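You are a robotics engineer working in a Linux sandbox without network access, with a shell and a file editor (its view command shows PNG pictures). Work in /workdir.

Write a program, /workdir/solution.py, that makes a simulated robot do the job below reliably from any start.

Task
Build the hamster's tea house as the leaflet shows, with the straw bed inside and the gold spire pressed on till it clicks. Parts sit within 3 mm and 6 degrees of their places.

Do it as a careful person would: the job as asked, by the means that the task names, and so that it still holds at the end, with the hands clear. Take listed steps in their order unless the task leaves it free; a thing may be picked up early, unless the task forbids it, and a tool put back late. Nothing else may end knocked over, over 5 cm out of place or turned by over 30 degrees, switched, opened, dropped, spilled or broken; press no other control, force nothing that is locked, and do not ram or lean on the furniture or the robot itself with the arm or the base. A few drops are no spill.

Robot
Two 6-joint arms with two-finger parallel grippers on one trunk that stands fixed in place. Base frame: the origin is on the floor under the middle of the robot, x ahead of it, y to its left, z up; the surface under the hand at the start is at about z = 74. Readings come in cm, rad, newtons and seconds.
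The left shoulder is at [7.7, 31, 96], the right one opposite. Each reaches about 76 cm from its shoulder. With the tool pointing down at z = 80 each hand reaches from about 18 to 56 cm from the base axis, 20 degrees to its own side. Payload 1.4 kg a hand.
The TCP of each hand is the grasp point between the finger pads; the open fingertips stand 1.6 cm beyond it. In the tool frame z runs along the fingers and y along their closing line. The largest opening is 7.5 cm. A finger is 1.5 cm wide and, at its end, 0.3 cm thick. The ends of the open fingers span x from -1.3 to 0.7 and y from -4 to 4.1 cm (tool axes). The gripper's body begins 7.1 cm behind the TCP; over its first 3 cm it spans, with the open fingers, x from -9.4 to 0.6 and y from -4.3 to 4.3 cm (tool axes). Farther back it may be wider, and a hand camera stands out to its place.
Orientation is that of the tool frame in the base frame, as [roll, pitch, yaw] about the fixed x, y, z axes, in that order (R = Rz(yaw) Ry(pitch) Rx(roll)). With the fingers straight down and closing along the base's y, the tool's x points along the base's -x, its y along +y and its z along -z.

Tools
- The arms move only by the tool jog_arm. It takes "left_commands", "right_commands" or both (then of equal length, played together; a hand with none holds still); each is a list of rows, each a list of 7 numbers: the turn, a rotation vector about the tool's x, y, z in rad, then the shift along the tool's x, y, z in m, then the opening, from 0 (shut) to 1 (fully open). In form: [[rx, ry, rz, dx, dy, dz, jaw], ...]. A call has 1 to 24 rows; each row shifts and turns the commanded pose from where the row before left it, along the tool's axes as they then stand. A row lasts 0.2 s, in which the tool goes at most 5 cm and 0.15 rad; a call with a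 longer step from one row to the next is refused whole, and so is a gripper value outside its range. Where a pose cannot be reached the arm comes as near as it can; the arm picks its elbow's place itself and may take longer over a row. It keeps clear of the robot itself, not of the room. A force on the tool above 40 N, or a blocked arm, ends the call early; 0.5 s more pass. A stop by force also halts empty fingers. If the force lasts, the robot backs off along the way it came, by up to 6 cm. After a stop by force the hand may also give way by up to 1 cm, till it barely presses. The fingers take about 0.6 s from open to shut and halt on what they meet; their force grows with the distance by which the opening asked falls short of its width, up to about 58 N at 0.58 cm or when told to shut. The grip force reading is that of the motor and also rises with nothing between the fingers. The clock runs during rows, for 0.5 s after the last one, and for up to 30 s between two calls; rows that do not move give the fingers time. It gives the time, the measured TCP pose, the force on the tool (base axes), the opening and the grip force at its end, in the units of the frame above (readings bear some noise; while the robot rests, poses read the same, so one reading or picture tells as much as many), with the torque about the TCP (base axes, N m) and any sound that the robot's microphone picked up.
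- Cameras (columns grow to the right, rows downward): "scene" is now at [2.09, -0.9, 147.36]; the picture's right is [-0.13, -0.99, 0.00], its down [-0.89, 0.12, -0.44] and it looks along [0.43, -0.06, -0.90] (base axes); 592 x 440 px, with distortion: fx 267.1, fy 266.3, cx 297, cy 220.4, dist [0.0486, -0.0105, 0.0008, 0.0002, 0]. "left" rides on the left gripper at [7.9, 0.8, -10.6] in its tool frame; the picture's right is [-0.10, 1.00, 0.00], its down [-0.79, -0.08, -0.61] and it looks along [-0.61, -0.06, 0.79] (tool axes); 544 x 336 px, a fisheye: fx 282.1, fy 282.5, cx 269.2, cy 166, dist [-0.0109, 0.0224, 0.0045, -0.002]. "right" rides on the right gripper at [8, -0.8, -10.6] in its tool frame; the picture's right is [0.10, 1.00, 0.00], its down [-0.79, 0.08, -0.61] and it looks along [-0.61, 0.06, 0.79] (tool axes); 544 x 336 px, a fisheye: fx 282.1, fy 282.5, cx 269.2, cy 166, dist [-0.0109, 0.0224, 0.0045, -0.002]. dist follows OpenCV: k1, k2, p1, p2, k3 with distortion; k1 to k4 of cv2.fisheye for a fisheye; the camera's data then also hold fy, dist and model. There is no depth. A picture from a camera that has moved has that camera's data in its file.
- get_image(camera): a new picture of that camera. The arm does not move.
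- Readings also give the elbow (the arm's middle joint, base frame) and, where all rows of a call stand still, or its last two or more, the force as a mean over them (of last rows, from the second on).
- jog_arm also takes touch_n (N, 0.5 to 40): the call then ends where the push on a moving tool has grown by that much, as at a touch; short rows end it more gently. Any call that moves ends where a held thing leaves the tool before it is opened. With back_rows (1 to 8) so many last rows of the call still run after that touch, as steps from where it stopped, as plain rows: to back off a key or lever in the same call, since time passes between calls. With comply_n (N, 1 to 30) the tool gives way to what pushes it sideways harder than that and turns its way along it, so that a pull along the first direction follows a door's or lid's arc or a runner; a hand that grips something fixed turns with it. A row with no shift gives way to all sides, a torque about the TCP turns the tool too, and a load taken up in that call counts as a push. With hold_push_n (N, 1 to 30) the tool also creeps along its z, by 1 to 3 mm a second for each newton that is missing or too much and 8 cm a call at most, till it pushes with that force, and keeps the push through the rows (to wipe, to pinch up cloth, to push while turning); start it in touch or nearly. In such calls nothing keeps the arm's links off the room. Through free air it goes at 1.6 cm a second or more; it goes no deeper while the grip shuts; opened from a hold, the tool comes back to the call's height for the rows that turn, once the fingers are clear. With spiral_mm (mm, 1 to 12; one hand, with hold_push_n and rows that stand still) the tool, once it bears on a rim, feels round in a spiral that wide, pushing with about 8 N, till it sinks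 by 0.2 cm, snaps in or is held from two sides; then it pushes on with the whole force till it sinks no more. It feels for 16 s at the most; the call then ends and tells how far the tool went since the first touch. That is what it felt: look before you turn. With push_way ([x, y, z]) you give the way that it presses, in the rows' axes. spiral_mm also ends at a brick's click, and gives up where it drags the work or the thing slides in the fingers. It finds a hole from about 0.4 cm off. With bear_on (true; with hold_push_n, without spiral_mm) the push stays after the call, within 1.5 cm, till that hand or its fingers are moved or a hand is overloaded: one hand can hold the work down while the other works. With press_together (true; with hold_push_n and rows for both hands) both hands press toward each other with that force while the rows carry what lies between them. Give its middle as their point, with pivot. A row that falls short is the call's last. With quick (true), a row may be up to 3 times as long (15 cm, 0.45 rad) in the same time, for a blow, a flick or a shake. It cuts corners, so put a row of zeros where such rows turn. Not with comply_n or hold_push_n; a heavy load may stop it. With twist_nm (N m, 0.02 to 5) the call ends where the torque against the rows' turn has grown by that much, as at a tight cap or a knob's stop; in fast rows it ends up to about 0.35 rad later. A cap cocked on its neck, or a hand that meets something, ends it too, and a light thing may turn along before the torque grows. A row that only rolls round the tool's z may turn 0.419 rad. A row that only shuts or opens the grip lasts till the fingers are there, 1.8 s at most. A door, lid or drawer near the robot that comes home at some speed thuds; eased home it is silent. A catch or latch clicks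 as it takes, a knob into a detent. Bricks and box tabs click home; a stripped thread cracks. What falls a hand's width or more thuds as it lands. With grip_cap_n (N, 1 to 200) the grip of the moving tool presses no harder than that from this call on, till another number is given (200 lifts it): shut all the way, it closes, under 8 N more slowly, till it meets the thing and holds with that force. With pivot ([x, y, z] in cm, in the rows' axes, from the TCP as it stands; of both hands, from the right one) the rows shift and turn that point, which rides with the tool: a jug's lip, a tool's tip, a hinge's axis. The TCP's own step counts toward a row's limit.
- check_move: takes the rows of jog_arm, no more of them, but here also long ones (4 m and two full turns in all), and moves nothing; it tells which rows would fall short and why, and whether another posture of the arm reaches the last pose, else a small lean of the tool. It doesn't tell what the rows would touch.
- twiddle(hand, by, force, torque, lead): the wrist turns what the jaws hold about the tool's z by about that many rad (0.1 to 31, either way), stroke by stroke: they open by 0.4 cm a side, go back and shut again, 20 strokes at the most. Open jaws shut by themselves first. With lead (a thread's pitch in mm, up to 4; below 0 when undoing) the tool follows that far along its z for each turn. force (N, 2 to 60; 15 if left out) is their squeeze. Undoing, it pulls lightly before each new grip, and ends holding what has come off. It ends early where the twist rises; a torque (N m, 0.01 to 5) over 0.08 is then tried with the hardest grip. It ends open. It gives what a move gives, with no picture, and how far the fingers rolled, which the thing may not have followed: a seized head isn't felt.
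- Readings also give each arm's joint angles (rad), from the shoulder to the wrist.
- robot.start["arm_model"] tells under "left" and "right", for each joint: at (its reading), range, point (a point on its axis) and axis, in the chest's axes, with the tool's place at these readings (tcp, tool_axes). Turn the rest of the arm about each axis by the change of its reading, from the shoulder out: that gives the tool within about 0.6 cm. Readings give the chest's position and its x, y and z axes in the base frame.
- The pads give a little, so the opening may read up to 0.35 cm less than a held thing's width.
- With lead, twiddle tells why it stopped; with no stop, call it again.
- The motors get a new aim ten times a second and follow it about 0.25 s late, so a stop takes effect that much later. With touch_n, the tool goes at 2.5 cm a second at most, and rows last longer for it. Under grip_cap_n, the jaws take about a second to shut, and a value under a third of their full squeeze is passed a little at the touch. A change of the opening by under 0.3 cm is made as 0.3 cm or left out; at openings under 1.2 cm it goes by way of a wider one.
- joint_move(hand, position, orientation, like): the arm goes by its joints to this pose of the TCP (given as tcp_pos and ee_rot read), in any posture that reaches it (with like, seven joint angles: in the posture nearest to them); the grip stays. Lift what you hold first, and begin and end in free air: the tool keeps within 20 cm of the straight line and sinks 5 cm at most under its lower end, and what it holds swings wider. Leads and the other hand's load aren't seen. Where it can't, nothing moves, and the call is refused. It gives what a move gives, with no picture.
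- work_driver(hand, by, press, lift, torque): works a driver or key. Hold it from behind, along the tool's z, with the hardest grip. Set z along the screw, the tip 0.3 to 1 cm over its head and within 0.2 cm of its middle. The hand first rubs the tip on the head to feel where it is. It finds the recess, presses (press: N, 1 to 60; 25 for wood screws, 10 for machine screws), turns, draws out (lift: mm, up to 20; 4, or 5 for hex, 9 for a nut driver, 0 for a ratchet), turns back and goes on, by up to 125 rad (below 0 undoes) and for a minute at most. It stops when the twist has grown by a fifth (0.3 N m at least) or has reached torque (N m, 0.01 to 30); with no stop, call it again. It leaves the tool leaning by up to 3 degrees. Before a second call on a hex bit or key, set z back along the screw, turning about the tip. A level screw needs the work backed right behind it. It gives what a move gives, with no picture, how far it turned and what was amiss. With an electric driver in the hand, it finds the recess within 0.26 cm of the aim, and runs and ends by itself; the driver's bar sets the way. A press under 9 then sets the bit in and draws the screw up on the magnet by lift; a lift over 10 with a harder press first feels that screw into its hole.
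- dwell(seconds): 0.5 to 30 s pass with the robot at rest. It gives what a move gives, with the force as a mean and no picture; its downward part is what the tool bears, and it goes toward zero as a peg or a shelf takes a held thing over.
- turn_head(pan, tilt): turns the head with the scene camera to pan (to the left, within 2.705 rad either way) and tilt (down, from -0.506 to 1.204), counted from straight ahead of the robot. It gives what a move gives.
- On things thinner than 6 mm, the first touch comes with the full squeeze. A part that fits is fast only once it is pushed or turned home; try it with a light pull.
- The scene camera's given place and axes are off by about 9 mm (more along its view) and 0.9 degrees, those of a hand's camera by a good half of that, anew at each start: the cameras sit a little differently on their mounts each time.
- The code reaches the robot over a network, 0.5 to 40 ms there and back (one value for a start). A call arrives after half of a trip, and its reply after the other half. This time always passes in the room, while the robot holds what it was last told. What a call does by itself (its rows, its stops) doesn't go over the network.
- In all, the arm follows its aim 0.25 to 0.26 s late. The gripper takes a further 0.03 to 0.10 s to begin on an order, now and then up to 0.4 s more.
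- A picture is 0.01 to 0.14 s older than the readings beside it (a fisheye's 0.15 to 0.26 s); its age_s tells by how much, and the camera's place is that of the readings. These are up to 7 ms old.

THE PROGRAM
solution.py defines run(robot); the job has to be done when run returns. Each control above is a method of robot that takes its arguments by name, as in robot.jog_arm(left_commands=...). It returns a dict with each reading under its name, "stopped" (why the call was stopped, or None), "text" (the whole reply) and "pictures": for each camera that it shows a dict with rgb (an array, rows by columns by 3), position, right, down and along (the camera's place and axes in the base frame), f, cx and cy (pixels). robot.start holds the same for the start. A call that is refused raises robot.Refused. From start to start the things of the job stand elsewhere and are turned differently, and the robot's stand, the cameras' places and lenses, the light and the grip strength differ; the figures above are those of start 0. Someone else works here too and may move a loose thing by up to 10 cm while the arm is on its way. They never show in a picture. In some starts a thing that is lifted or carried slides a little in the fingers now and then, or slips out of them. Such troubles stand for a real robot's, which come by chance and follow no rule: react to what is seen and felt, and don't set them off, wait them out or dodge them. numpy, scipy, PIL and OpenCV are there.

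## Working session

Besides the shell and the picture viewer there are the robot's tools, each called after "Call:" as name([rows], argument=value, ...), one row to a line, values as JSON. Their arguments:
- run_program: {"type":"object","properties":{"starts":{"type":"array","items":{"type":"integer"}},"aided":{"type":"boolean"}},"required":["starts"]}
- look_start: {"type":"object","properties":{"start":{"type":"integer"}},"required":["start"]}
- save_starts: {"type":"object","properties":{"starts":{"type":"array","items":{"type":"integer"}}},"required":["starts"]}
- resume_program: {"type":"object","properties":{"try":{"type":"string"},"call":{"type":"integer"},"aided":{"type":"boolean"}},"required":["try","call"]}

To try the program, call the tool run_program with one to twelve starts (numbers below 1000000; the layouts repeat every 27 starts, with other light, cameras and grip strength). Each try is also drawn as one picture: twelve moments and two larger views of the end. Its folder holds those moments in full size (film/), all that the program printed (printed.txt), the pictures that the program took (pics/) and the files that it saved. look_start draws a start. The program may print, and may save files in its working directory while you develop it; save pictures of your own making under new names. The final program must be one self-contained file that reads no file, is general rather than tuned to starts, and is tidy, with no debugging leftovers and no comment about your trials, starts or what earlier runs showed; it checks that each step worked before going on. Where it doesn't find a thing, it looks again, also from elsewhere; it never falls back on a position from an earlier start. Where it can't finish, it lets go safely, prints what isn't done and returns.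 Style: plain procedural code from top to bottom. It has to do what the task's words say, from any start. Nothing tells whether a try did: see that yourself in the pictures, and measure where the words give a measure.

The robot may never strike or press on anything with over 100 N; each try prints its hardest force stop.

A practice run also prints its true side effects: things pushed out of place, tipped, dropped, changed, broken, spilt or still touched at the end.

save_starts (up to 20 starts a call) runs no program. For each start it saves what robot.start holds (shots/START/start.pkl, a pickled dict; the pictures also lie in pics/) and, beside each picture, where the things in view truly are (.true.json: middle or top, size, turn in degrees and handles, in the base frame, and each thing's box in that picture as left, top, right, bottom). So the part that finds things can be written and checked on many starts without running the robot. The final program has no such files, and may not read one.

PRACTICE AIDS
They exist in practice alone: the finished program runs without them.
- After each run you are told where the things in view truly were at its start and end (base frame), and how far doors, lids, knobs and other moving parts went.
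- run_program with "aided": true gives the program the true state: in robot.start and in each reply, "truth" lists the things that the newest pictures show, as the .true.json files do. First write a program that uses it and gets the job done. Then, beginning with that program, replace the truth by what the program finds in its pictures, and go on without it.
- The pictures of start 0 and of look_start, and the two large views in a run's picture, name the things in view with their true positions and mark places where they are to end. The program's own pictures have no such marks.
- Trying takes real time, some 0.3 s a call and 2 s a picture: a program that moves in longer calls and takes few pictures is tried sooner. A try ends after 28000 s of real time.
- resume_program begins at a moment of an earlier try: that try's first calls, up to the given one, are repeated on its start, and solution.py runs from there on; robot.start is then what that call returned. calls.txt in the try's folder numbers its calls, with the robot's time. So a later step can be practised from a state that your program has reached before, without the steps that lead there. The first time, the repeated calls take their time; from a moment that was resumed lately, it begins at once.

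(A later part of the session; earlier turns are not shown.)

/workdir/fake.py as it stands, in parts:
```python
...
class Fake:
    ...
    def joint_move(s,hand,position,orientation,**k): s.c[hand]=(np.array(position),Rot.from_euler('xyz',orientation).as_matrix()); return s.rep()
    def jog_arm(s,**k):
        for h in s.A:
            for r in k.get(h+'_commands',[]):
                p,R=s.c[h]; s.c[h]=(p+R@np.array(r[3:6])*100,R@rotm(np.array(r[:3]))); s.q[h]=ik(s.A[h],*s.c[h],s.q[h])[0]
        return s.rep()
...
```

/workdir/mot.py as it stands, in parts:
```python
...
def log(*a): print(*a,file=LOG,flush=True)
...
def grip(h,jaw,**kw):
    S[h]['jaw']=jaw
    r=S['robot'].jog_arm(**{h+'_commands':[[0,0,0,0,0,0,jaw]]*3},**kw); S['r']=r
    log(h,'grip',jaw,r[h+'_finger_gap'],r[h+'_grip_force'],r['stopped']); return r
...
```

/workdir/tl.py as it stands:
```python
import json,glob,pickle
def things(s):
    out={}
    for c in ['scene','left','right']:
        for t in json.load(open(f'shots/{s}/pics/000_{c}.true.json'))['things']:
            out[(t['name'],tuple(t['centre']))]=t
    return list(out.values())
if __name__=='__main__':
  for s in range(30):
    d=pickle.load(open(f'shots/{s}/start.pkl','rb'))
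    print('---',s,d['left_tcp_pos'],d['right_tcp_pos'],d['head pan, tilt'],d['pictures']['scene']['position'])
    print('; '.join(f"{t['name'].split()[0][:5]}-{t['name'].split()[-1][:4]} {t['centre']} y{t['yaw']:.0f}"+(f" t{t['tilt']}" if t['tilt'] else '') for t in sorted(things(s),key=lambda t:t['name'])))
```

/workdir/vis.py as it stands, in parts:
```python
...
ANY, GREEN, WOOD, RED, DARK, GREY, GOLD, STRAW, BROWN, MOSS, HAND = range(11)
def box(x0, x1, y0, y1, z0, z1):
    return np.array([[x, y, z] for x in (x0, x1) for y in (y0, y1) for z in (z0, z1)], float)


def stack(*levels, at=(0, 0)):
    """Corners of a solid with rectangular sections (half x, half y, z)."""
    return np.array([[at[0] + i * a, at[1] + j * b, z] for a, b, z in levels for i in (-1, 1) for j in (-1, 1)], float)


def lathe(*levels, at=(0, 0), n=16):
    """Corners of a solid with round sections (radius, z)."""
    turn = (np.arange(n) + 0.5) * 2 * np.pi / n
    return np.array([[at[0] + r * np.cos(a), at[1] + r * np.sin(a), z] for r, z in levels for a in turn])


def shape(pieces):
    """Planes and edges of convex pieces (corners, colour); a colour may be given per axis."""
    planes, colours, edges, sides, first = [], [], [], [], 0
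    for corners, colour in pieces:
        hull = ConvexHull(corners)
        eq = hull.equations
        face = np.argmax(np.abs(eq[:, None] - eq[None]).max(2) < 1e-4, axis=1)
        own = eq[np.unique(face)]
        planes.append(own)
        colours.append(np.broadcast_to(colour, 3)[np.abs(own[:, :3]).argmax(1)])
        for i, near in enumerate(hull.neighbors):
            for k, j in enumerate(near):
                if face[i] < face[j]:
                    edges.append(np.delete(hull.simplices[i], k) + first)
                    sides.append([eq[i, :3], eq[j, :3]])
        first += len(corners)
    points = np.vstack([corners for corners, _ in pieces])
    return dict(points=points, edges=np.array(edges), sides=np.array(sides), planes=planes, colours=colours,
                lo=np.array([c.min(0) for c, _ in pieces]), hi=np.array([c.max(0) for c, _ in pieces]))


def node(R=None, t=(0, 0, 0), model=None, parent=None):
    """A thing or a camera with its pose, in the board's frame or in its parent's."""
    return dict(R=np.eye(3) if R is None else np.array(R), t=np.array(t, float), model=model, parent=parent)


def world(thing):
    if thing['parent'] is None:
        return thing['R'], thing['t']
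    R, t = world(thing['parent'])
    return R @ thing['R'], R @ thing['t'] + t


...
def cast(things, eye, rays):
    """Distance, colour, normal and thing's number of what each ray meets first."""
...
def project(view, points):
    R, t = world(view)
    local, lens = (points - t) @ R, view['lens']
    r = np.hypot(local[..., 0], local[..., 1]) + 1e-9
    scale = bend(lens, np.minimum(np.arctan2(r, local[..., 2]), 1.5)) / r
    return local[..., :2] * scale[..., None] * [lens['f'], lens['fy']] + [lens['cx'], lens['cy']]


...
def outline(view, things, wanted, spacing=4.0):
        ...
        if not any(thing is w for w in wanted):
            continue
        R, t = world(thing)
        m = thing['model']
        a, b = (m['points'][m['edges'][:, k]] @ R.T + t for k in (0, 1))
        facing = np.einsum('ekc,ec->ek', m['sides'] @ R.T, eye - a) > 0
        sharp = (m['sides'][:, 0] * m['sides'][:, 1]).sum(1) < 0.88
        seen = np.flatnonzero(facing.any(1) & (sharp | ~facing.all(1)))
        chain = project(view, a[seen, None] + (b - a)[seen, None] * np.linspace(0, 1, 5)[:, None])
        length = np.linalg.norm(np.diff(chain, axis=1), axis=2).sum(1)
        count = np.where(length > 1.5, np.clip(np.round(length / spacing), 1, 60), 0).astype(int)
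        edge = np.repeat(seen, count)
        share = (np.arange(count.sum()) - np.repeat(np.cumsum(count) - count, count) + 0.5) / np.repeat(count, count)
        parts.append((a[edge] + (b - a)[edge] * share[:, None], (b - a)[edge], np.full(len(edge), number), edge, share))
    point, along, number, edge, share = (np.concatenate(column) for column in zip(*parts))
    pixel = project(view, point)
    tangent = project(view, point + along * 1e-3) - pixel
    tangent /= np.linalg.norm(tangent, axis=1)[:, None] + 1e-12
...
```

View /workdir/v/a.png

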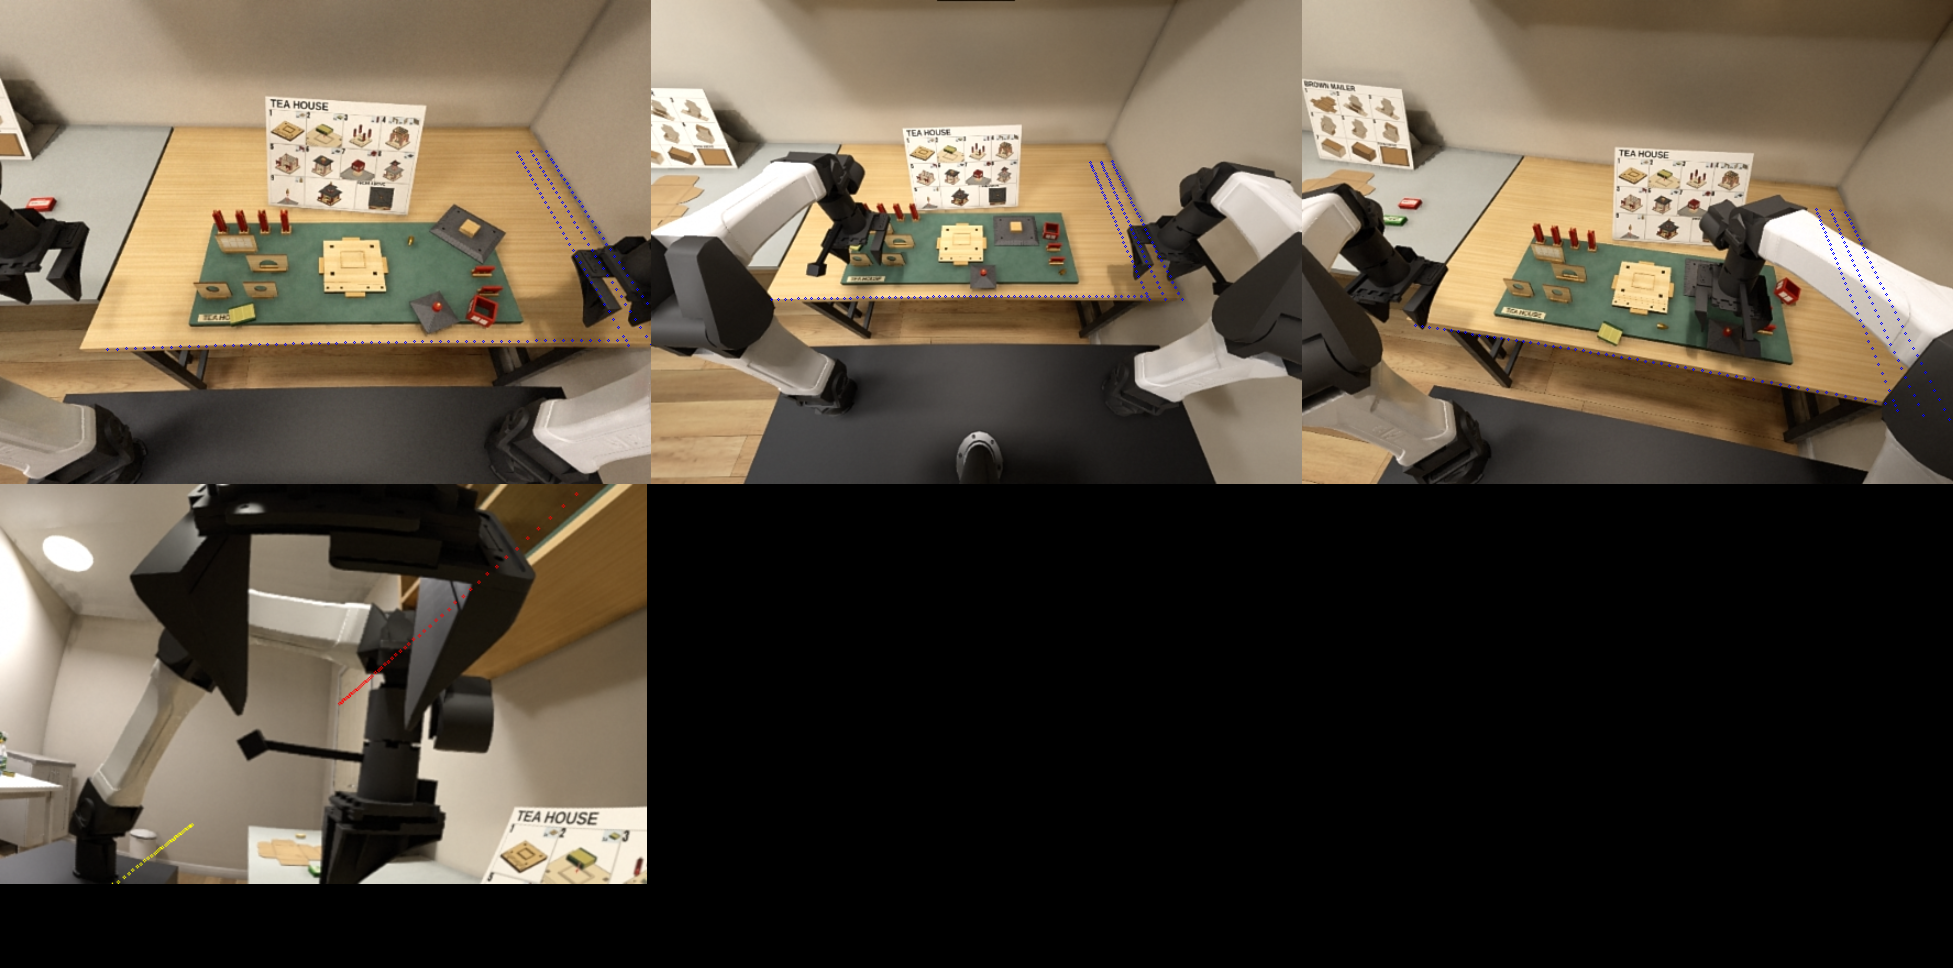

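```bash
mkdir -p /workdir/src && cd /workdir
cat > src/p1_geo.py <<'EOF'
"""Builds the hamster's tea house.

Lengths are in cm. The board's frame has its origin on the mat under the middle of the house's floor, x away from
the robot and z up. Cameras and parts are located by fitting the edges of the kit's solids to the pictures.
"""
import cv2
import numpy as np
from scipy.ndimage import gaussian_filter1d
from scipy.spatial import ConvexHull
from scipy.spatial.distance import cdist
from scipy.spatial.transform import Rotation

X, Y, Z = np.eye(3)
DOWN = np.diag([-1.0, 1, -1])
S = {}  # the robot, its arms and what is known of the things on the table


# ---------------------------------------------------------------- turns and the arms' geometry

def rotm(turn):
    angle = np.linalg.norm(turn) + 1e-12
    x, y, z = np.asarray(turn) / angle
    cross = np.array([[0, -z, y], [z, 0, -x], [-y, x, 0]])
    return np.eye(3) + np.sin(angle) * cross + (1 - np.cos(angle)) * cross @ cross


def rotv(R):
    return Rotation.from_matrix(R).as_rotvec()


def rx(a):
    return np.array([[1, 0, 0], [0, np.cos(a), -np.sin(a)], [0, np.sin(a), np.cos(a)]])


def ry(a):
    return np.array([[np.cos(a), 0, np.sin(a)], [0, 1, 0], [-np.sin(a), 0, np.cos(a)]])


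def rz(a):
    return np.array([[np.cos(a), -np.sin(a), 0], [np.sin(a), np.cos(a), 0], [0, 0, 1]])


def unit(vector):
    return vector / (np.linalg.norm(vector) + 1e-12)


def degrees_between(a, b):
    return np.degrees(np.arccos(np.clip(unit(a) @ unit(b), -1, 1)))


def chain(outer, inner):
    """The pose (R, t) that is `inner` in the frame of `outer`."""
    return outer[0] @ inner[0], outer[0] @ inner[1] + outer[1]


def undo(pose):
    return pose[0].T, -pose[0].T @ pose[1]


def lifted(pose, height):
    return pose[0], pose[1] + height * Z


UPPER, FORE, CRANK, WRIST, TIP = 26.4, np.hypot(24.5, 6), np.arctan2(6, 24.5), 7.4, np.array([4.4, 0, 16.63])
Q_LOW = np.array([-2.5, -1.5, 0.45, -1.53, -1.5, -2.05])
Q_HIGH = np.array([2.5, 2.05, 3.0, 1.53, 1.5, 2.05])


def links(q):
    """Shoulder, elbow, the two wrist joints and the TCP from the arm's foot, with the wrist's and the tool's axes."""
    pan = rz(q[0])
    shoulder = 2 * pan[:, 0]
    elbow = shoulder + UPPER * pan @ ry(q[1])[:, 2]
    pitch_joint = elbow + FORE * pan @ ry(q[1] + q[2] - CRANK)[:, 2]
    wrist = pan @ ry(q[1] + q[2] + q[3] - np.pi)
    yaw_joint = pitch_joint - WRIST * wrist[:, 2]
    R = wrist @ rx(q[4]) @ rz(q[5]) @ DOWN
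    return shoulder, elbow, pitch_joint, yaw_joint, yaw_joint + R @ TIP, wrist, R


def forward(q):
    *_, t, _, R = links(q)
    return R, t


def inverse(R, t):
    """Joint angles for a tool pose, and how much farther the arm could stretch."""
    w = t - R @ TIP
    pan = np.arctan2(w[1], w[0])
    M = rz(-pan) @ R @ DOWN
    pitch = np.arctan2(M[0, 2], M[2, 2])
    out, up = np.hypot(w[0], w[1]) - 2 + WRIST * np.sin(pitch), w[2] + WRIST * np.cos(pitch)
    span = np.hypot(out, up)
    elbow = np.arccos(np.clip((span ** 2 - UPPER ** 2 - FORE ** 2) / (2 * UPPER * FORE), -1, 1))
    lean = np.arctan2(out, up) - np.arctan2(FORE * np.sin(elbow), UPPER + FORE * np.cos(elbow))
    q = [pan, lean, elbow + CRANK, pitch + np.pi - lean - elbow - CRANK,
         -np.arcsin(np.clip(M[1, 2], -1, 1)), np.arctan2(M[1, 0], M[1, 1])]
    return np.array(q), UPPER + FORE - span


EOF
python3 - <<'EOF'
s=open('/workdir/vis.py').read()
s=s.replace("""    points = np.vstack([corners for corners, _ in pieces])
    return dict(points=points, edges=np.array(edges), sides=np.array(sides), planes=planes, colours=colours,
                lo=np.array([c.min(0) for c, _ in pieces]), hi=np.array([c.max(0) for c, _ in pieces]))
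""","""    return dict(points=np.vstack([corners for corners, _ in pieces]), edges=np.array(edges), sides=np.array(sides),
                planes=planes, colours=colours, faces=np.vstack(planes), first=np.cumsum([0] + [len(p) for p in planes[:-1]]),
                lo=np.array([c.min(0) for c, _ in pieces]), hi=np.array([c.max(0) for c, _ in pieces]))


def outside(model, points):
    \"\"\"How far at least each point lies outside a model.\"\"\"
    beyond = points @ model['faces'][:, :3].T + model['faces'][:, 3]
    return np.maximum.reduceat(beyond, model['first'], axis=1).min(1)


def skin(model, spacing):
    \"\"\"Points spread over a model's edges and faces.\"\"\"
    points = [np.linspace(a, b, int(np.linalg.norm(b - a) / spacing) + 2) for a, b in model['points'][model['edges']]]
    for lo, hi, planes in zip(model['lo'], model['hi'], model['planes']):
        grid = np.meshgrid(*[np.linspace(a, b, int((b - a) / spacing) + 2) for a, b in zip(lo, hi)])
        grid = np.stack(grid, -1).reshape(-1, 3)
        depth = (grid @ planes[:, :3].T + planes[:, 3]).max(1)
        points.append(grid[(depth < 1e-6) & (depth > -0.7 * spacing)])
    points = np.vstack(points)
    return points[np.unique(np.round(points / (0.6 * spacing)), axis=0, return_index=True)[1]]
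""")
s=s.replace("""    if thing['parent'] is None:
        return thing['R'], thing['t']
    R, t = world(thing['parent'])
    return R @ thing['R'], R @ thing['t'] + t
""","""    own = thing['R'], thing['t']
    return own if thing['parent'] is None else chain(world(thing['parent']), own)


def attach(thing, parent):
    \"\"\"Makes a thing ride on another, or on none, without moving it.\"\"\"
    thing['R'], thing['t'] = world(thing) if parent is None else chain(undo(world(parent)), world(thing))
    thing['parent'] = parent
""")
s=s.replace("chain = project(view, a[seen","curve = project(view, a[seen").replace("np.diff(chain, axis=1)","np.diff(curve, axis=1)")
open('/workdir/src/p2_vis.py','w').write(s+'\n\n')
EOF
cat > src/p3_kit.py <<'EOF'
# ---------------------------------------------------------------- the kit

SIGNS = (-1, 1)
MAT, TABLE_TOP = (15.0, 39.0), -1.7
POST_HOLDERS = [(11.8, 18 + 5.8 * k, 1.0) for k in range(4)]
PAPER_HOLDER, DOOR_HOLDER = (5.2, 30, 0), (-0.8, 21.5, 0)
WINDOW_HOLDERS, RAIL_HOLDERS = [(-8.2, 22.5, 0), (-8.2, 33.5, 0)], [(-2.5, -32.5, 0), (-8, -32.5, 0)]
FRONT, MIDDLE, BACK, SIDE, VERANDA, DECK = -2.7, 1.5, 5.7, 5.4, -6.7, 1.2


def hole(half, z, at):
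    return stack((half, half, z - 0.01), (half, half, z + 0.003), at=at), DARK


def board_model():
    """The mat with the floor's jig and the parts' holders."""
    pieces = [(box(-MAT[0], MAT[0], -MAT[1], MAT[1], TABLE_TOP, 0), GREEN)]
    slots = ([(at, 4.2, 0.24) for at in (PAPER_HOLDER, DOOR_HOLDER)] + [(at, 2.5, 0.24) for at in WINDOW_HOLDERS]
             + [(at, 2.3, 0.35) for at in RAIL_HOLDERS])
    for s in SIGNS:
        pieces += [(box(s * 7.76, s * 8.94, -2.4, 2.4, 0, 1), WOOD), (box(-2.4, 2.4, s * 7.66, s * 8.84, 0, 1), WOOD)]
        for (x, y, _), half, gap in slots:
            pieces.append((box(x + s * gap, x + s * (gap + 0.5), y - half, y + half, 0, 1.07), WOOD))
    for at in POST_HOLDERS:
        pieces += [(stack((1.3, 1.3, 0), (1.3, 1.3, 0.96), at=at), WOOD), hole(0.5, 0.96, at)]
    return shape(pieces)


def floor_model():
    pieces = [(box(-7.7, 7.7, -7.6, 7.6, 0, DECK), (DARK, DARK, WOOD))]
    for s in SIGNS:
        pieces += [hole(0.51, DECK, (x, s * SIDE)) for x in (FRONT, BACK)]
        pieces += [hole(0.32, DECK, (VERANDA, s * y)) for y in (3.3, 6.7)]
        pieces += [(box(MIDDLE + s * 2.3, MIDDLE + s * 2.7, -3.3, 3.3, DECK, 1.5), WOOD),
                   (box(MIDDLE - 2.3, MIDDLE + 2.3, s * 2.9, s * 3.3, DECK, 1.5), WOOD)]
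    return shape(pieces)


def post_model():
    """A post stands on its shoulder, at z = 0."""
    corner = np.vstack([box(0.23, 0.9, 0.23, 0.9, 0, 6.9), box(0.37, 0.9, 0.37, 0.9, 6.9, 7.2)[1::2]])
    return shape([(corner * [i, j, 1], RED) for i in SIGNS for j in SIGNS]
                 + [(stack((0.5, 0.5, 0), (0.5, 0.5, 6.9), (0.36, 0.36, 7.2)), (ANY, ANY, RED)),
                    (lathe((0.3, 7.2), (0.3, 8.05), (0.18, 8.2)), WOOD),
                    (stack((0.46, 0.46, 0), (0.46, 0.46, -0.8), (0.3, 0.3, -1)), WOOD)])


def wall_model(half):
    return shape([(box(-0.18, 0.18, -half, half, 0, 7.1), (WOOD, BROWN, BROWN))])


def rail_model():
    return shape([(box(-0.3, 0.3, -2.3, 2.3, 2.83, 3.6), RED), (box(-0.18, 0.18, -1.4, 1.4, 1.7, 2.1), RED)]
                 + [(stack((0.3, 0.3, 0), (0.3, 0.3, 2.83), at=(0, 1.7 * s)), RED) for s in SIGNS])


def wide_roof_model():
    return shape([(stack((6.9, 8.1, 0), (6.9, 8.1, 0.4), (5.6, 6.8, 1.2)), GREY),
                  (stack((2, 2, 1.2), (2, 2, 2.7), (1.8, 1.8, 2.9)), WOOD)]
                 + [(lathe((0.36, 1.19), (0.36, 1.203), at=(4.2 * i, SIDE * j), n=8), DARK) for i in SIGNS for j in SIGNS])


def storey_model():
    walls = [(box(2.04, 2.5, -2.5, 2.5, 0, 3.6) @ rz(k * np.pi / 2), RED) for k in range(4)]
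    panes = [(box(2.49, 2.51, s * 0.14, s * 1.57, 0.88, 2.72) @ rz(k * np.pi / 2), ANY) for k in range(4) for s in SIGNS]
    return shape(walls + panes)


def top_roof_model():
    return shape([(stack((1.8, 1.8, 0), (2, 2, 0.2), (2, 2, 0.8)), ANY),
                  (stack((4.2, 4.2, 0.8), (4.2, 4.2, 1.11), (1.06, 1.06, 2.82)), GREY),
                  (lathe((0.9, 2.82), (0.9, 4.2)), RED), (lathe((0.31, 4.2), (0.31, 4.95), (0.2, 5.1)), WOOD)])


def spire_model():
    return shape([(lathe((0.75, 0), (0.75, 1.4), (0.5, 2.2), (0.05, 3.2)), GOLD)])


def bed_model():
    return shape([(box(-2.2, 2.2, -2.8, 2.8, 0, 1.2), (MOSS, MOSS, STRAW))])


def kind(name, model, turns, grips, depth, entry=0.0):
    """A sort of part. It looks alike in so many turns about its z. A grip is a point, a closing axis and a width.
    It goes `depth` deep into its seat, and meets it first at the height `entry` of its own frame."""
    middle = (model['lo'].min(0) + model['hi'].max(0)) / 2
    return dict(name=name, model=model, turns=turns, depth=depth, entry=np.array([0, 0, entry]), middle=middle,
                grips=[(np.array(point, float), axis, width) for point, axis, width in grips], skin=skin(model, 0.8))


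BED = kind('bed', bed_model(), 2, [((0, 0, 0.95), X, 4.4), ((0, 0, 0.95), Y, 5.6)], 0.3)
POST = kind('post', post_model(), 4, [((0, 0, 5.4), axis, 1.8) for axis in (X, Y)], 1.0, -1.0)
LONG_WALL = kind('wall', wall_model(4.85), 2, [((0, y, 6.1), X, 0.36) for y in (0, -1.5, 1.5)], 7.2)
SHORT_WALL = kind('wall', wall_model(3.65), 2, [((0, y, 6.1), X, 0.36) for y in (0, -1, 1)], 7.2)
RAIL = kind('railing', rail_model(), 2, [((0, 0, 3.2), X, 0.6), ((0, 0, 3.2), Y, 4.6)], 1.0)
WIDE_ROOF = kind('wide roof', wide_roof_model(), 2, [((0, 0, 2.2), axis, 4.0) for axis in (X, Y)], 1.0)
STOREY = kind('storey', storey_model(), 4, [((0, 0, 2.3), axis, 5.0) for axis in (X, Y)], 1.7)
TOP_ROOF = kind('pointed roof', top_roof_model(), 4, [((0, 0, 3.7), rz(k * np.pi / 8)[0], 1.8) for k in range(8)], 0.8)
SPIRE = kind('spire', spire_model(), 24, [((0, 0, 1.0), Y, 1.5)], 0.9)

TABLE = shape([(box(-19, 62, -70, 60, -5, TABLE_TOP), ANY)])
ROOM = shape([(np.array([[x, y, z] for y in (-28, 36) for x, z in ((15.5, -2), (27, 27), (40, 27), (40, -2))]), ANY),
              (box(-80, 80, -90, -67, -2, 90), ANY)])  # where the leaflet may stand, and the room's wall
PLATFORM = shape([(box(-30, 16, -42, 42, 50, 90), ANY)])  # in the robot's frame


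def finger_model(*levels, side):
    """A finger from sections (front x, back x, thickness, z) in the tool's frame, with the jaws shut."""
    sections = [[[x, 0, z], [back, 0, z], [x, side * thick, z], [back, side * thick / 2, z]] for x, back, thick, z in levels]
    return shape([(np.array(a + b), HAND) for a, b in zip(sections, sections[1:])])


FINGER_END = 1.55
FINGERS = [finger_model((0.7, -0.7, 0.12, FINGER_END), (0.7, -2.86, 0.68, -1.41), (0.87, -4.85, 1.95, -4.93), side=s)
           for s in SIGNS]
KNUCKLES = [finger_model((0.9, -7, 1.9, -4.9), (0.9, -9.2, 2.3, -5.8), (0.9, -9.2, 2.3, -6.7), side=s) for s in SIGNS]
PALM = shape([(box(-9.3, 0.6, -4.3, 4.3, -8.7, -6.7), HAND), (lathe((3, -8.7), (3, -19), at=(-4.4, 0), n=8), HAND)])
FINGER_SKIN = np.vstack([skin(FINGERS[1], 0.5), skin(KNUCKLES[1], 1.2)])
PALM_SKIN = skin(PALM, 1.5)


EOF
cat > src/p4_arm.py <<'EOF'
# ---------------------------------------------------------------- where the hands truly are

FRICTION = np.array([10, 24, 19, 18, 16, 16]) * 1e-3  # how far a joint trails its command
PLAY = np.array([3.5, 3, 3, 1, 1, 1]) * 1e-3  # how far a link trails its motor
# An arm's faults: joint offsets, the place of its foot, the tool's turn and shift, and the sag of four joints.
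FAULTS = np.r_[[0.04] * 6, [1.5] * 3, [0.01] * 3, [0.3] * 3, [0.015] * 4]
DRIFT = np.r_[[0.003] * 6, [0.04] * 3, [0.002] * 3, [0.03] * 3, [0] * 4]


class Trouble(Exception):
    """A step has not worked."""


def read_pose(reply, name):
    return Rotation.from_euler('xyz', reply[name + '_ee_rot']).as_matrix(), np.array(reply[name + '_tcp_pos'], float)


def camera_pose(picture):
    axes = np.array([picture['right'], picture['down'], picture['along']]).T
    return Rotation.from_matrix(axes).as_matrix(), np.array(picture['position'], float)


def new_arm(start, name, side):
    foot = np.array([6, 30 * side, 96.0])
    R, t = read_pose(start, name)
    q = inverse(R, t - foot)[0]
    tool = node()
    return dict(name=name, side=side, foot=foot, q=q, motor=q, aim=(R, t - foot), push=np.zeros(6), jaw=1.0, held=None,
                lag=np.array([FRICTION, FRICTION]), fault=np.zeros(19), doubt=np.diag(FAULTS ** 2), tool=tool, seen_at=q,
                eye=node(*chain(undo((R, t)), camera_pose(start['pictures'][name])), parent=tool),
                fingers=[node(model=m, parent=tool) for m in FINGERS],
                body=[node(model=m, parent=tool) for m in KNUCKLES + [PALM]])


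def other(arm):
    return S['arms'][arm is S['arms'][0]]


def bending(q, fault):
    fore = np.sin(q[1] + q[2] - CRANK)
    pitch = q[1] + q[2] + q[3]
    levers = [np.sin(q[1]) + 0.7 * fore, fore, np.sin(pitch), np.sin(q[4]) * np.cos(pitch)]
    return fault[:6] + np.r_[0, fault[15:] * levers, 0]


def tool_pose(arm, q, fault=None):
    """The tool's pose in the board's frame at these joint readings."""
    fault = arm['fault'] if fault is None else fault
    R, t = forward(q + bending(q, fault))
    return R @ rotm(fault[9:12]), arm['foot'] + fault[6:9] + t + R @ fault[12:15]


def joints_for(arm, pose):
    """The joint readings that put the tool in a pose, and the room (about cm) that is left to the arm's limits."""
    fault = arm['fault']
    R = pose[0] @ rotm(-fault[9:12])
    bent, stretch = inverse(R, pose[1] - R @ fault[12:15] - arm['foot'] - fault[6:9])
    q = bent - bending(bent - bending(bent, fault), fault)
    return q, min(stretch, 20 * (q - Q_LOW).min(), 20 * (Q_HIGH - q).min())


def difference(goal, pose, point=np.zeros(3)):
    """The shift of a point of the tool, and the turn, that lead from a pose to the goal."""
    return np.r_[goal[1] - pose[1] + (goal[0] - pose[0]) @ point, rotv(goal[0] @ pose[0].T)]


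def learn(arm):
    """Takes the tool's pose, as just fitted to a picture, into the estimate of the arm's faults (a Kalman step)."""
    q, fault = arm['q'], arm['fault']
    pose = tool_pose(arm, q)
    slopes = np.array([difference(tool_pose(arm, q, fault + 1e-4 * axis), pose) for axis in np.eye(19)]).T * 1e4
    doubt = arm['doubt'] + np.diag(DRIFT ** 2) * np.clip(np.abs(q - arm['seen_at']).max() * 5, 0.3, 1.5)
    gain = doubt @ slopes.T @ np.linalg.inv(slopes @ doubt @ slopes.T + np.diag([1e-4] * 3 + [1e-7] * 3))
    for _ in range(2):
        arm['fault'] = arm['fault'] + gain @ difference(world(arm['tool']), tool_pose(arm, q))
    arm['doubt'], arm['seen_at'] = doubt - gain @ slopes @ doubt, q


def take_readings(reply):
    S['reply'] = reply
    for arm in S['arms']:
        R, t = read_pose(reply, arm['name'])
        arm['motor'] = inverse(R, t - arm['foot'])[0]
        arm['q'] = np.clip(arm['q'], arm['motor'] - PLAY, arm['motor'] + PLAY)
        arm['tool']['R'], arm['tool']['t'] = tool_pose(arm, arm['q'])
        arm['gap'] = reply[arm['name'] + '_finger_gap']
        for piece, side in zip(arm['fingers'] + arm['body'], SIGNS * 2):
            piece['t'] = side * arm['gap'] / 2 * Y


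# ---------------------------------------------------------------- moving the arms

def anchor(arm):
    """Sets the commanded pose to where the arm is. After that it is known, as rows only ever add to it."""
    R, t = arm['aim'] = forward(arm['motor'])
    arm['push'] = np.zeros(6)
    try:
        take_readings(S['robot'].joint_move(hand=arm['name'], position=(t + arm['foot']).tolist(),
                                            orientation=Rotation.from_matrix(R).as_euler('xyz').tolist(),
                                            like=list(S['reply'][arm['name'] + '_joint angles'])))
        arm['anchored'] = True
    except S['robot'].Refused:
        arm['anchored'] = False


def command(arm, targets, **options):
    """Sends joint targets, a row or more for each. Tells whether they were all played."""
    rows = []
    R0, t0 = arm['aim']
    for q in targets:
        R, t = forward(np.clip(q, Q_LOW, Q_HIGH))
        turn = rotv(R0.T @ R)
        count = int(max(np.linalg.norm(turn) / 0.145, np.linalg.norm(t - t0) / 4.8)) + 1
        for k in range(count):
            shift = (R0 @ rotm(turn * k / count)).T @ (t - t0) / count
            rows.append([*(turn / count).tolist(), *(shift / 100).tolist(), float(arm['jaw'])])
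        R0, t0 = R, t
    for first in range(0, len(rows), 24):
        reply = S['robot'].jog_arm(**{arm['name'] + '_commands': rows[first:first + 24]}, **options)
        take_readings(reply)
        S['heard'] += reply['text']
        if reply['stopped'] or 'out of reach' in reply['text']:
            log('STOP', arm['name'], reply['stopped'], [l for l in reply['text'].split('\n') if 'reach' in l])  #D
            anchor(arm)
            return False
    arm['aim'] = R0, t0
    return True


def lag_for(arm, step):
    return np.sign(step) * np.where(step > 0, arm['lag'][1], arm['lag'][0])


def follow(arm, path):
    """Runs through a path of joint readings, each joint led by as much as it trails."""
    targets, last, lead, run_up = [], arm['q'], np.zeros(6), np.zeros(6)
    for q in path:
        step = q - last
        run_up = np.where(step * run_up > 0, run_up + step, step)
        lead = np.where(np.abs(run_up) > 2e-3, lag_for(arm, step), 0)
        targets.append(q + lead)
        last = q
    if not command(arm, targets + targets[-1:] * 2):
        return False
    for j in np.flatnonzero(np.abs(run_up) > 0.03):
        way = int(run_up[j] > 0)
        trailed = (targets[-1][j] - arm['q'][j]) * np.sign(run_up[j])
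        arm['lag'][way, j] += 0.4 * (np.clip(trailed, 0.3 * FRICTION[j], 1.7 * FRICTION[j]) - arm['lag'][way, j])
    arm['push'] = np.zeros(6)
    log(arm['name'], 'follow', len(path), 'dq', ((arm['q'] - path[-1]) * 1e3).round(), 't', arm['tool']['t'].round(2))  #D
    return True


def rest(arm, rows=2):
    """Takes the strain off the joints, so that they stand still."""
    arm['push'] = np.zeros(6)
    return command(arm, [arm['motor']] * rows)


def set_jaws(arm, opening, **options):
    arm['jaw'] = min(opening / 7.5, 1.0)
    arm['push'] = np.zeros(6)
    command(arm, [arm['motor']] * 5, **options)


def joint_step(arm, goal, point, slack):
    """The step of as few and as light joints as will bring a point of the tool within slack of the goal.
    Slack is sideways (cm), along the shoulder's arc (cm of height), in lean and in yaw (degrees)."""
    pose = tool_pose(arm, arm['q'])
    slopes = np.array([difference(tool_pose(arm, arm['q'] + 1e-4 * axis), pose, point) for axis in np.eye(6)]).T * 1e4
    scale = np.diag([slack[0], slack[0], 0, *np.radians([slack[2], slack[2], slack[3]])])
    scale[:, 2] = slopes[:, 1] / slopes[2, 1] * slack[1]
    slopes, miss = np.linalg.solve(scale, slopes), np.linalg.solve(scale, difference(goal, pose, point))
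    step = np.zeros(6)
    if np.abs(miss).max() > 1:
        for joints in ([3, 4], [3, 4, 5], [1, 3, 4, 5], [0, 1, 3, 4, 5], [1, 2, 3, 4, 5], [0, 1, 2, 3, 4, 5]):
            step[:] = 0
            step[joints] = np.linalg.lstsq(slopes[:, joints], miss, rcond=None)[0]
            if np.abs(miss - slopes @ step).max() < 0.75:
                break
        effect = np.abs(slopes * step).max(0)
        step[effect < min(0.4, effect.max())] = 0
    log('    miss', miss.round(1), 'step', (step * 1e3).round(), 'push', (arm['push'] * 1e3).round())  #D
    return step


def nudge(arm, step, hardest):
    """Commands a small step. A joint that friction has held back gets pushed a little harder each time."""
    way = np.sign(step)
    push = np.where(way == np.sign(arm['push']), np.abs(arm['push']) + 2e-3, 0.8 * np.abs(lag_for(arm, step)))
    arm['push'] = way * np.minimum(push, hardest * FRICTION)
    if not command(arm, [np.where(way == 0, arm['motor'], arm['q'] + step + arm['push'])] * 2):
        raise Trouble('the arm was stopped')


def trim(arm, goal, point, slack, tries=30):
    """Brings a point of the tool to rest within slack of the goal, in free air."""
    for _ in range(tries):
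        step = joint_step(arm, goal, point, slack)
        if not step.any() and not arm['push'].any():
            return True
        nudge(arm, step, 2.2)
    rest(arm)
    return False


EOF
cat > src/p5_plan.py <<'EOF'
# ---------------------------------------------------------------- keeping clear

def balls(arm, q):
    """Middles and radii of balls that cover the arm and its camera; the last four cover the hand."""
    shoulder, elbow, pitch_joint, yaw_joint, t, wrist, R = links(q + bending(q, arm['fault']))
    middles = [*np.linspace(shoulder, elbow, 4), *np.linspace(elbow, pitch_joint, 5)[1:], yaw_joint,
               yaw_joint + 6.5 * wrist[:, 0], t + R @ (arm['eye']['t'] + [0.7, 0, -0.9]), t + R @ [3.5, 0, -12.3],
               *(t + np.array([[-4.4, 0, -12], [-4, 0, -6.5], [-1.5, 0, -3], [0, 0, 0]]) @ R.T)]
    radii = [4.5] * 8 + [4, 4, 2, 1.5, 4, 7, 5, 4]
    return np.array(middles) + arm['foot'] + arm['fault'][6:9], np.array(radii)


def hand_points(arm, q, opening):
    """Points on the hand and balls round the arm, each with the berth that it needs."""
    finger = FINGER_SKIN + opening / 2 * Y
    points = np.vstack([finger, finger * [1, -1, 1], PALM_SKIN])
    R, t = tool_pose(arm, q)
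    middles, radii = balls(arm, q)
    return np.vstack([points @ R.T + t, middles[4:-4]]), np.r_[np.clip(-0.08 * points[:, 2], 0, 0.6), radii[4:-4]]


def clearance(points, berth, things):
    least = 3.0
    for thing in things:
        R, t = world(thing)
        model, local = thing['model'], (points - t) @ R
        near = np.maximum(model['lo'].min(0) - local, local - model['hi'].max(0)).max(1) < berth + least
        if near.any():
            least = min(least, (outside(model, local[near]) - berth[near]).min())
    return least


def arms_apart(arm, q, other_q=None):
    (a, ra), (b, rb) = balls(arm, q), balls(other(arm), other(arm)['q'] if other_q is None else other_q)
    return (cdist(a, b) - ra[:, None] - rb).min()


def obstacles(*but):
    return [thing for thing in S['things'] + S['room'] if not any(thing is b for b in but)]


def room_at(arm, q, opening, things):
    """The clearance of the hand, and of what it holds, from these things."""
    points, berth = hand_points(arm, q, opening)
    if arm['held'] is not None:
        R, t = chain(tool_pose(arm, q), chain(undo(world(arm['tool'])), world(arm['held'])))
        load = arm['held']['kind']['skin'] @ R.T + t
        points, berth = np.vstack([points, load]), np.r_[berth, np.zeros(len(load))]
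    return clearance(points, berth, things)


def paced(path, speed):
    """Spreads rows over a path of joint readings, `speed` cm to a row and slower at both ends."""
    path = np.array(path)
    poses = [forward(q) for q in path]
    lengths = [max(np.linalg.norm(b[1] - a[1]), 30 * np.linalg.norm(rotv(b[0] @ a[0].T)), 1e-6) for a, b in zip(poses, poses[1:])]
    along = np.r_[0, np.cumsum(lengths)]
    marks = [along[-1]]
    while marks[-1] > 0:
        marks.append(marks[-1] - min(speed, 0.5 * len(marks), 0.7 + 0.6 * marks[-1]))
    return [np.array([np.interp(mark, along, column) for column in path.T]) for mark in marks[-2::-1]]


def straight(arm, start, end):
    """Joint readings along the straight line between two poses of the tool."""
    turn = rotv(end[0] @ start[0].T)
    count = int(np.linalg.norm(end[1] - start[1])) + 2
    return [joints_for(arm, (rotm(turn * k) @ start[0], start[1] + (end[1] - start[1]) * k))[0] for k in np.linspace(0, 1, count)]


def glide(arm, goal, speed=1.5):
    if not follow(arm, paced(straight(arm, world(arm['tool']), goal), speed)):
        raise Trouble('the arm was stopped')


def raised(arm, pose, height):
    """Joint readings from a pose up to a height. Where the arm is too short for that, the tool leans outward."""
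    path, lean = [], 0.0
    out = unit((pose[1] - arm['foot'] - arm['fault'][6:9]) * [1, 1, 0])
    for z in np.linspace(pose[1][2], max(height, pose[1][2]), int(max(height - pose[1][2], 0) / 1.5) + 2):
        while True:
            q, spare = joints_for(arm, (rotm(np.cross(out, Z) * lean) @ pose[0], np.r_[pose[1][:2], z]))
            if spare > 0.6 or lean > 0.7 or not path:
                break
            lean += 0.04
        path.append(np.clip(q, Q_LOW + 0.03, Q_HIGH - 0.03))
    return path


def route(arm, goal):
    """A path to the goal: up, across at the least height that clears everything well, and down."""
    start, things = world(arm['tool']), obstacles(arm['held'])
    near = np.linalg.norm(goal[1][:2] - start[1][:2]) < 4 and degrees_between(goal[0][:, 0], start[0][:, 0]) < 20
    things += [] if near else [node(model=LOW_AIR)]
    best, lowest = (-9, None), min(start[1][2], goal[1][2])
    for height in np.arange(lowest, 38, 2.0):
        up, down = raised(arm, start, height), raised(arm, goal, height)[::-1]
        across = list(np.linspace(up[-1], down[0], int(np.abs(down[0] - up[-1]).max() / 0.05) + 2))
        room = 2.0
        for q in across[::-1]:
            room = min(room, room_at(arm, q, max(arm['gap'], 7.5 * arm['jaw']), things))
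            if room <= best[0]:
                break
        if room > best[0]:
            best = room, up + across + down
        if room >= 2:
            break
    if best[0] < 0.7:
        raise Trouble('there is no free way for the %s hand' % arm['name'])
    return best[1]


LOW_AIR = shape([(box(-22, 22, -55, 50, -2, 3.5), ANY)])  # loose parts may lie anywhere in here


def parked(arm):
    return DOWN, arm['foot'] + arm['fault'][6:9] + [20, 15 * arm['side'], 3]


def travel(arm, goal):
    """Takes the tool to a pose in free air; the other arm makes way if it has to."""
    for _ in range(3):
        path = route(arm, goal)
        if min(arms_apart(arm, q) for q in path) < min(4, arms_apart(arm, arm['q']) - 0.5):
            follow(other(arm), paced(route(other(arm), parked(other(arm))), 3.5))
        if follow(arm, paced(path, 3.5)):
            if not arm['anchored']:
                anchor(arm)
            return
    raise Trouble('the %s arm was stopped on its way' % arm['name'])


# ---------------------------------------------------------------- choosing grips and viewpoints

def strain(arm, pose, lifts):
    """How awkward it is for the arm to work at a pose and at these heights over it."""
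    spare = 9.0
    for height in lifts:
        q, room = joints_for(arm, lifted(pose, height))
        spare = min(spare, room)
        if spare < 0.9:
            return np.inf
    lean = degrees_between(pose[0][:, 2], -Z)
    return (max(lean - 15, 0) / 25) ** 2 + max(3 - spare, 0) ** 2 / 3 + 0.1 * q[4] ** 2 + 0.05 * q[5] ** 2 + max(pose[0][2, 0], -0.2)


def grip_room(arm, pose, openings, things, lifts):
    room = 3.0
    for height, opening in [(0, openings[0])] + [(height, openings[1]) for height in lifts]:
        room = min(room, clearance(*hand_points(arm, joints_for(arm, lifted(pose, height))[0], opening), things))
        if room < 0.1:
            break
    return room


def grip_options(arms, part, seats):
    """Each way (cost first) to hold the part such that an arm reaches both where it lies and one of the seats."""
    sort, here, options = part['kind'], world(part), []
    for rank, (point, axis, width) in enumerate(sort['grips']):
        for closing in (axis, -axis):
            for angle in np.radians(np.arange(-90, 91, 7.5)):
                along = rotm(closing * angle) @ -Z
                R = np.array([np.cross(closing, along), closing, along]).T
                if (here[0] @ along)[2] > -0.35:
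                    continue
                for arm in arms:
                    first = strain(arm, chain(here, (R, point)), (0, 4))
                    for seat in seats if first < np.inf else []:
                        cost = first + strain(arm, chain(seat, (R, point)), (0, sort['depth'] + 2.5))
                        if cost < np.inf:
                            options.append((cost + sort['dislikes'][rank], arm, R, point, width, seat))
    return sorted(options, key=lambda option: option[0])


def plan_grip(arms, part, seats, worst=np.inf):
    """The best grip with room for the fingers at both ends: `hold` is the tool's pose in the part's frame."""
    sort, best, around = part['kind'], None, obstacles(part)
    for cost, arm, R, point, width, seat in grip_options(arms, part, seats):
        if cost >= worst:
            break
        for bite in sort['bites']:
            hold = R, point - (FINGER_END - bite) * R[:, 2]
            there = grip_room(arm, chain(seat, hold), (width + 0.7, width + 1.2), around + [node(*seat, sort['model'])], (0, 1.5, 3, 5))
            for slack in (2.2, 1.2) if there > 0.1 else ():
                opening = min(width + slack, 7.5)
                here = grip_room(arm, chain(world(part), hold), (width + 0.7, opening), around + [part], (0, 1.5, 3, 5, 8))
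                total = cost + 1.5 * (1 - bite / sort['bites'][0]) + 0.7 * (2.2 - slack) + 8 * max(0.3 - min(here, there), 0)
                if here > 0.1 and total < worst:
                    worst = total
                    best = dict(arm=arm, hold=hold, point=point, width=width, opening=opening, seat=seat, cost=total)
    return best


def looking_at(arm, point, distance, heading, slope):
    """The tool's pose in which its camera sees a point, just clear of the fingertips, from this direction."""
    sight = unit(arm['eye']['R'] @ [0, -0.27, 1])
    R = rz(heading) @ ry(slope - np.arctan2(sight[2], -sight[0])) @ DOWN
    return R, point - R @ (arm['eye']['t'] + distance * sight)


def viewpoint(arm, points, things, distances, slopes, across=None, other_q=None):
    """A pose from which the hand's camera sees the points well, if need be from across another line of sight."""
    middle, here, options = points.mean(0), world(arm['tool']), []
    for heading in np.radians(np.arange(-135, 136, 15)):
        for slope in np.radians(slopes):
            for distance in distances:
                pose = looking_at(arm, middle, distance, heading, slope)
                q, spare = joints_for(arm, pose)
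                if spare > 1.5 and (other_q is None or min(arms_apart(arm, q, o) for o in other_q) > 6):
                    cost = 0.02 * distance + 0.05 * q[5] ** 2 + 0.003 * np.linalg.norm(pose[1] - here[1])
                    cost += 0.3 * abs(slope - np.radians(slopes[0]))
                    cost += 0 if across is None else np.cos(heading - np.arctan2(across[1], across[0])) ** 2
                    options.append((cost, pose, q))
    best, least = None, np.inf
    for cost, pose, q in sorted(options, key=lambda option: option[0]):
        if cost >= least:
            break
        eye = pose[1] + pose[0] @ arm['eye']['t']
        distance = np.linalg.norm(points - eye, axis=1)
        cost += 1.5 * np.mean(cast(things, eye, (points - eye) / distance[:, None])[0] < distance - 0.5)
        if cost < least and room_at(arm, q, 7.5, obstacles() + [node(model=LOW_AIR)]) > 2.2:
            best, least = pose, cost
    return best


EOF
python3 - <<'EOF'
s=open('/workdir/src/p3_kit.py').read()
a=s.index('def kind('); b=s.index('TABLE = shape')
s=s[:a]+'''def kind(name, model, turns, depth, bites, grips, entry=0.0):
    """A sort of part, which looks alike in so many turns about its z. It goes `depth` deep into its seat and meets it
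    first at its own height `entry`. A grip is a point, a closing axis, a width and a dislike; the fingertips reach
    beyond the point by one of the bites."""
    return dict(name=name, model=model, turns=turns, depth=depth, bites=bites, entry=entry * Z, skin=skin(model, 0.8),
                grips=[(np.array(point, float), axis, width) for point, axis, width, _ in grips],
                dislikes=[grip[3] for grip in grips], middle=(model['lo'].min(0) + model['hi'].max(0)) / 2)


BED = kind('bed', bed_model(), 2, 0.3, (0.45, 0.3, 0.15),
           [((x, y, 1.0), axis, width, abs(x + y) / 2) for x, y, axis, width in
            [(0, y, X, 4.4) for y in (0, -1.2, 1.2)] + [(x, 0, Y, 5.6) for x in (0, -1, 1)]])
POST = kind('post', post_model(), 4, 1.0, (1.5, 0.6), [((0, 0, 5.4), axis, 1.8, 0) for axis in (X, Y)], entry=-1.0)
LONG_WALL = kind('wall', wall_model(4.85), 2, 7.2, (1.2,), [((0, y, 6.2), X, 0.36, abs(y) / 5) for y in (0, -1.5, 1.5)])
SHORT_WALL = kind('wall', wall_model(3.65), 2, 7.2, (1.2,), [((0, y, 6.2), X, 0.36, abs(y) / 5) for y in (0, -1, 1)])
RAIL = kind('railing', rail_model(), 2, 1.0, (1.0, 0.6), [((0, 0, 3.2), X, 0.6, 0), ((0, 0, 3.2), Y, 4.6, 2)])
WIDE_ROOF = kind('wide roof', wide_roof_model(), 2, 1.0, (0.7, 0.5, 0.3), [((0, 0, 2.3), axis, 4.0, 0) for axis in (X, Y)])
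STOREY = kind('storey', storey_model(), 4, 1.7, (1.2, 0.6), [((0, 0, 2.2), axis, 5.0, 0) for axis in (X, Y)])
TOP_ROOF = kind('pointed roof', top_roof_model(), 4, 0.8, (0.6, 0.45, 0.3),
                [((0, 0, 3.7), rz(k * np.pi / 8)[0], 1.8, 0) for k in range(8)])
SPIRE = kind('spire', spire_model(), 24, 0.9, (0.45, 0.3), [((0, 0, 1.0), Y, 1.5, 0)])

'''+s[b:]
open('/workdir/src/p3_kit.py','w').write(s)
EOF
python3 tl.py | grep -v '^---' | head -27 | sed -e 's/groov-post[^;]*; //g; s/round-wall[^;]*; //g; s/veran-ling[^;]*; //g; s/paper-wall[^;]*; //g; s/doorw-wall[^;]*; //g; s/tea-loor[^;]*; //g' | cat -n | cut -c5-260
```

```text
 1	gold-spir [51.9, -37.3, 76.4] y-98 t90; point-roof [26.8, -19.9, 78.2] y111; red-stor [24.6, -42.0, 77.5] y163; straw-bloc [24.9, 9.9, 76.3] y-11; tea-floo [37.3, -4.0, 76.4] y-90; veran-rail [34.8, -36.5, 77.5] y-90; veran-rail [29.3, -36.5, 77.5] y-90
 2	gold-spir [29.8, -29.6, 76.4] y2 t90; point-roof [32.3, -15.8, 78.2] y-175; red-stor [47.3, -39.2, 77.1] y33 t25; straw-bloc [28.7, 34.6, 76.3] y100; veran-rail [39.8, -31.5, 77.5] y-90; veran-rail [34.3, -31.5, 77.5] y-90; wide-roof [48.5, -19.0, 77.1]
 3	gold-spir [40.7, -1.1, 76.4] y-2 t90; point-roof [40.7, -16.7, 78.2] y86; red-stor [57.5, -34.7, 76.9] y-117 t23; straw-bloc [36.7, 12.5, 76.0] y-103 t34; tea-floo [52.3, 6.0, 76.4] y-90; veran-rail [49.8, -26.5, 77.5] y-90; veran-rail [44.3, -26.5, 77.
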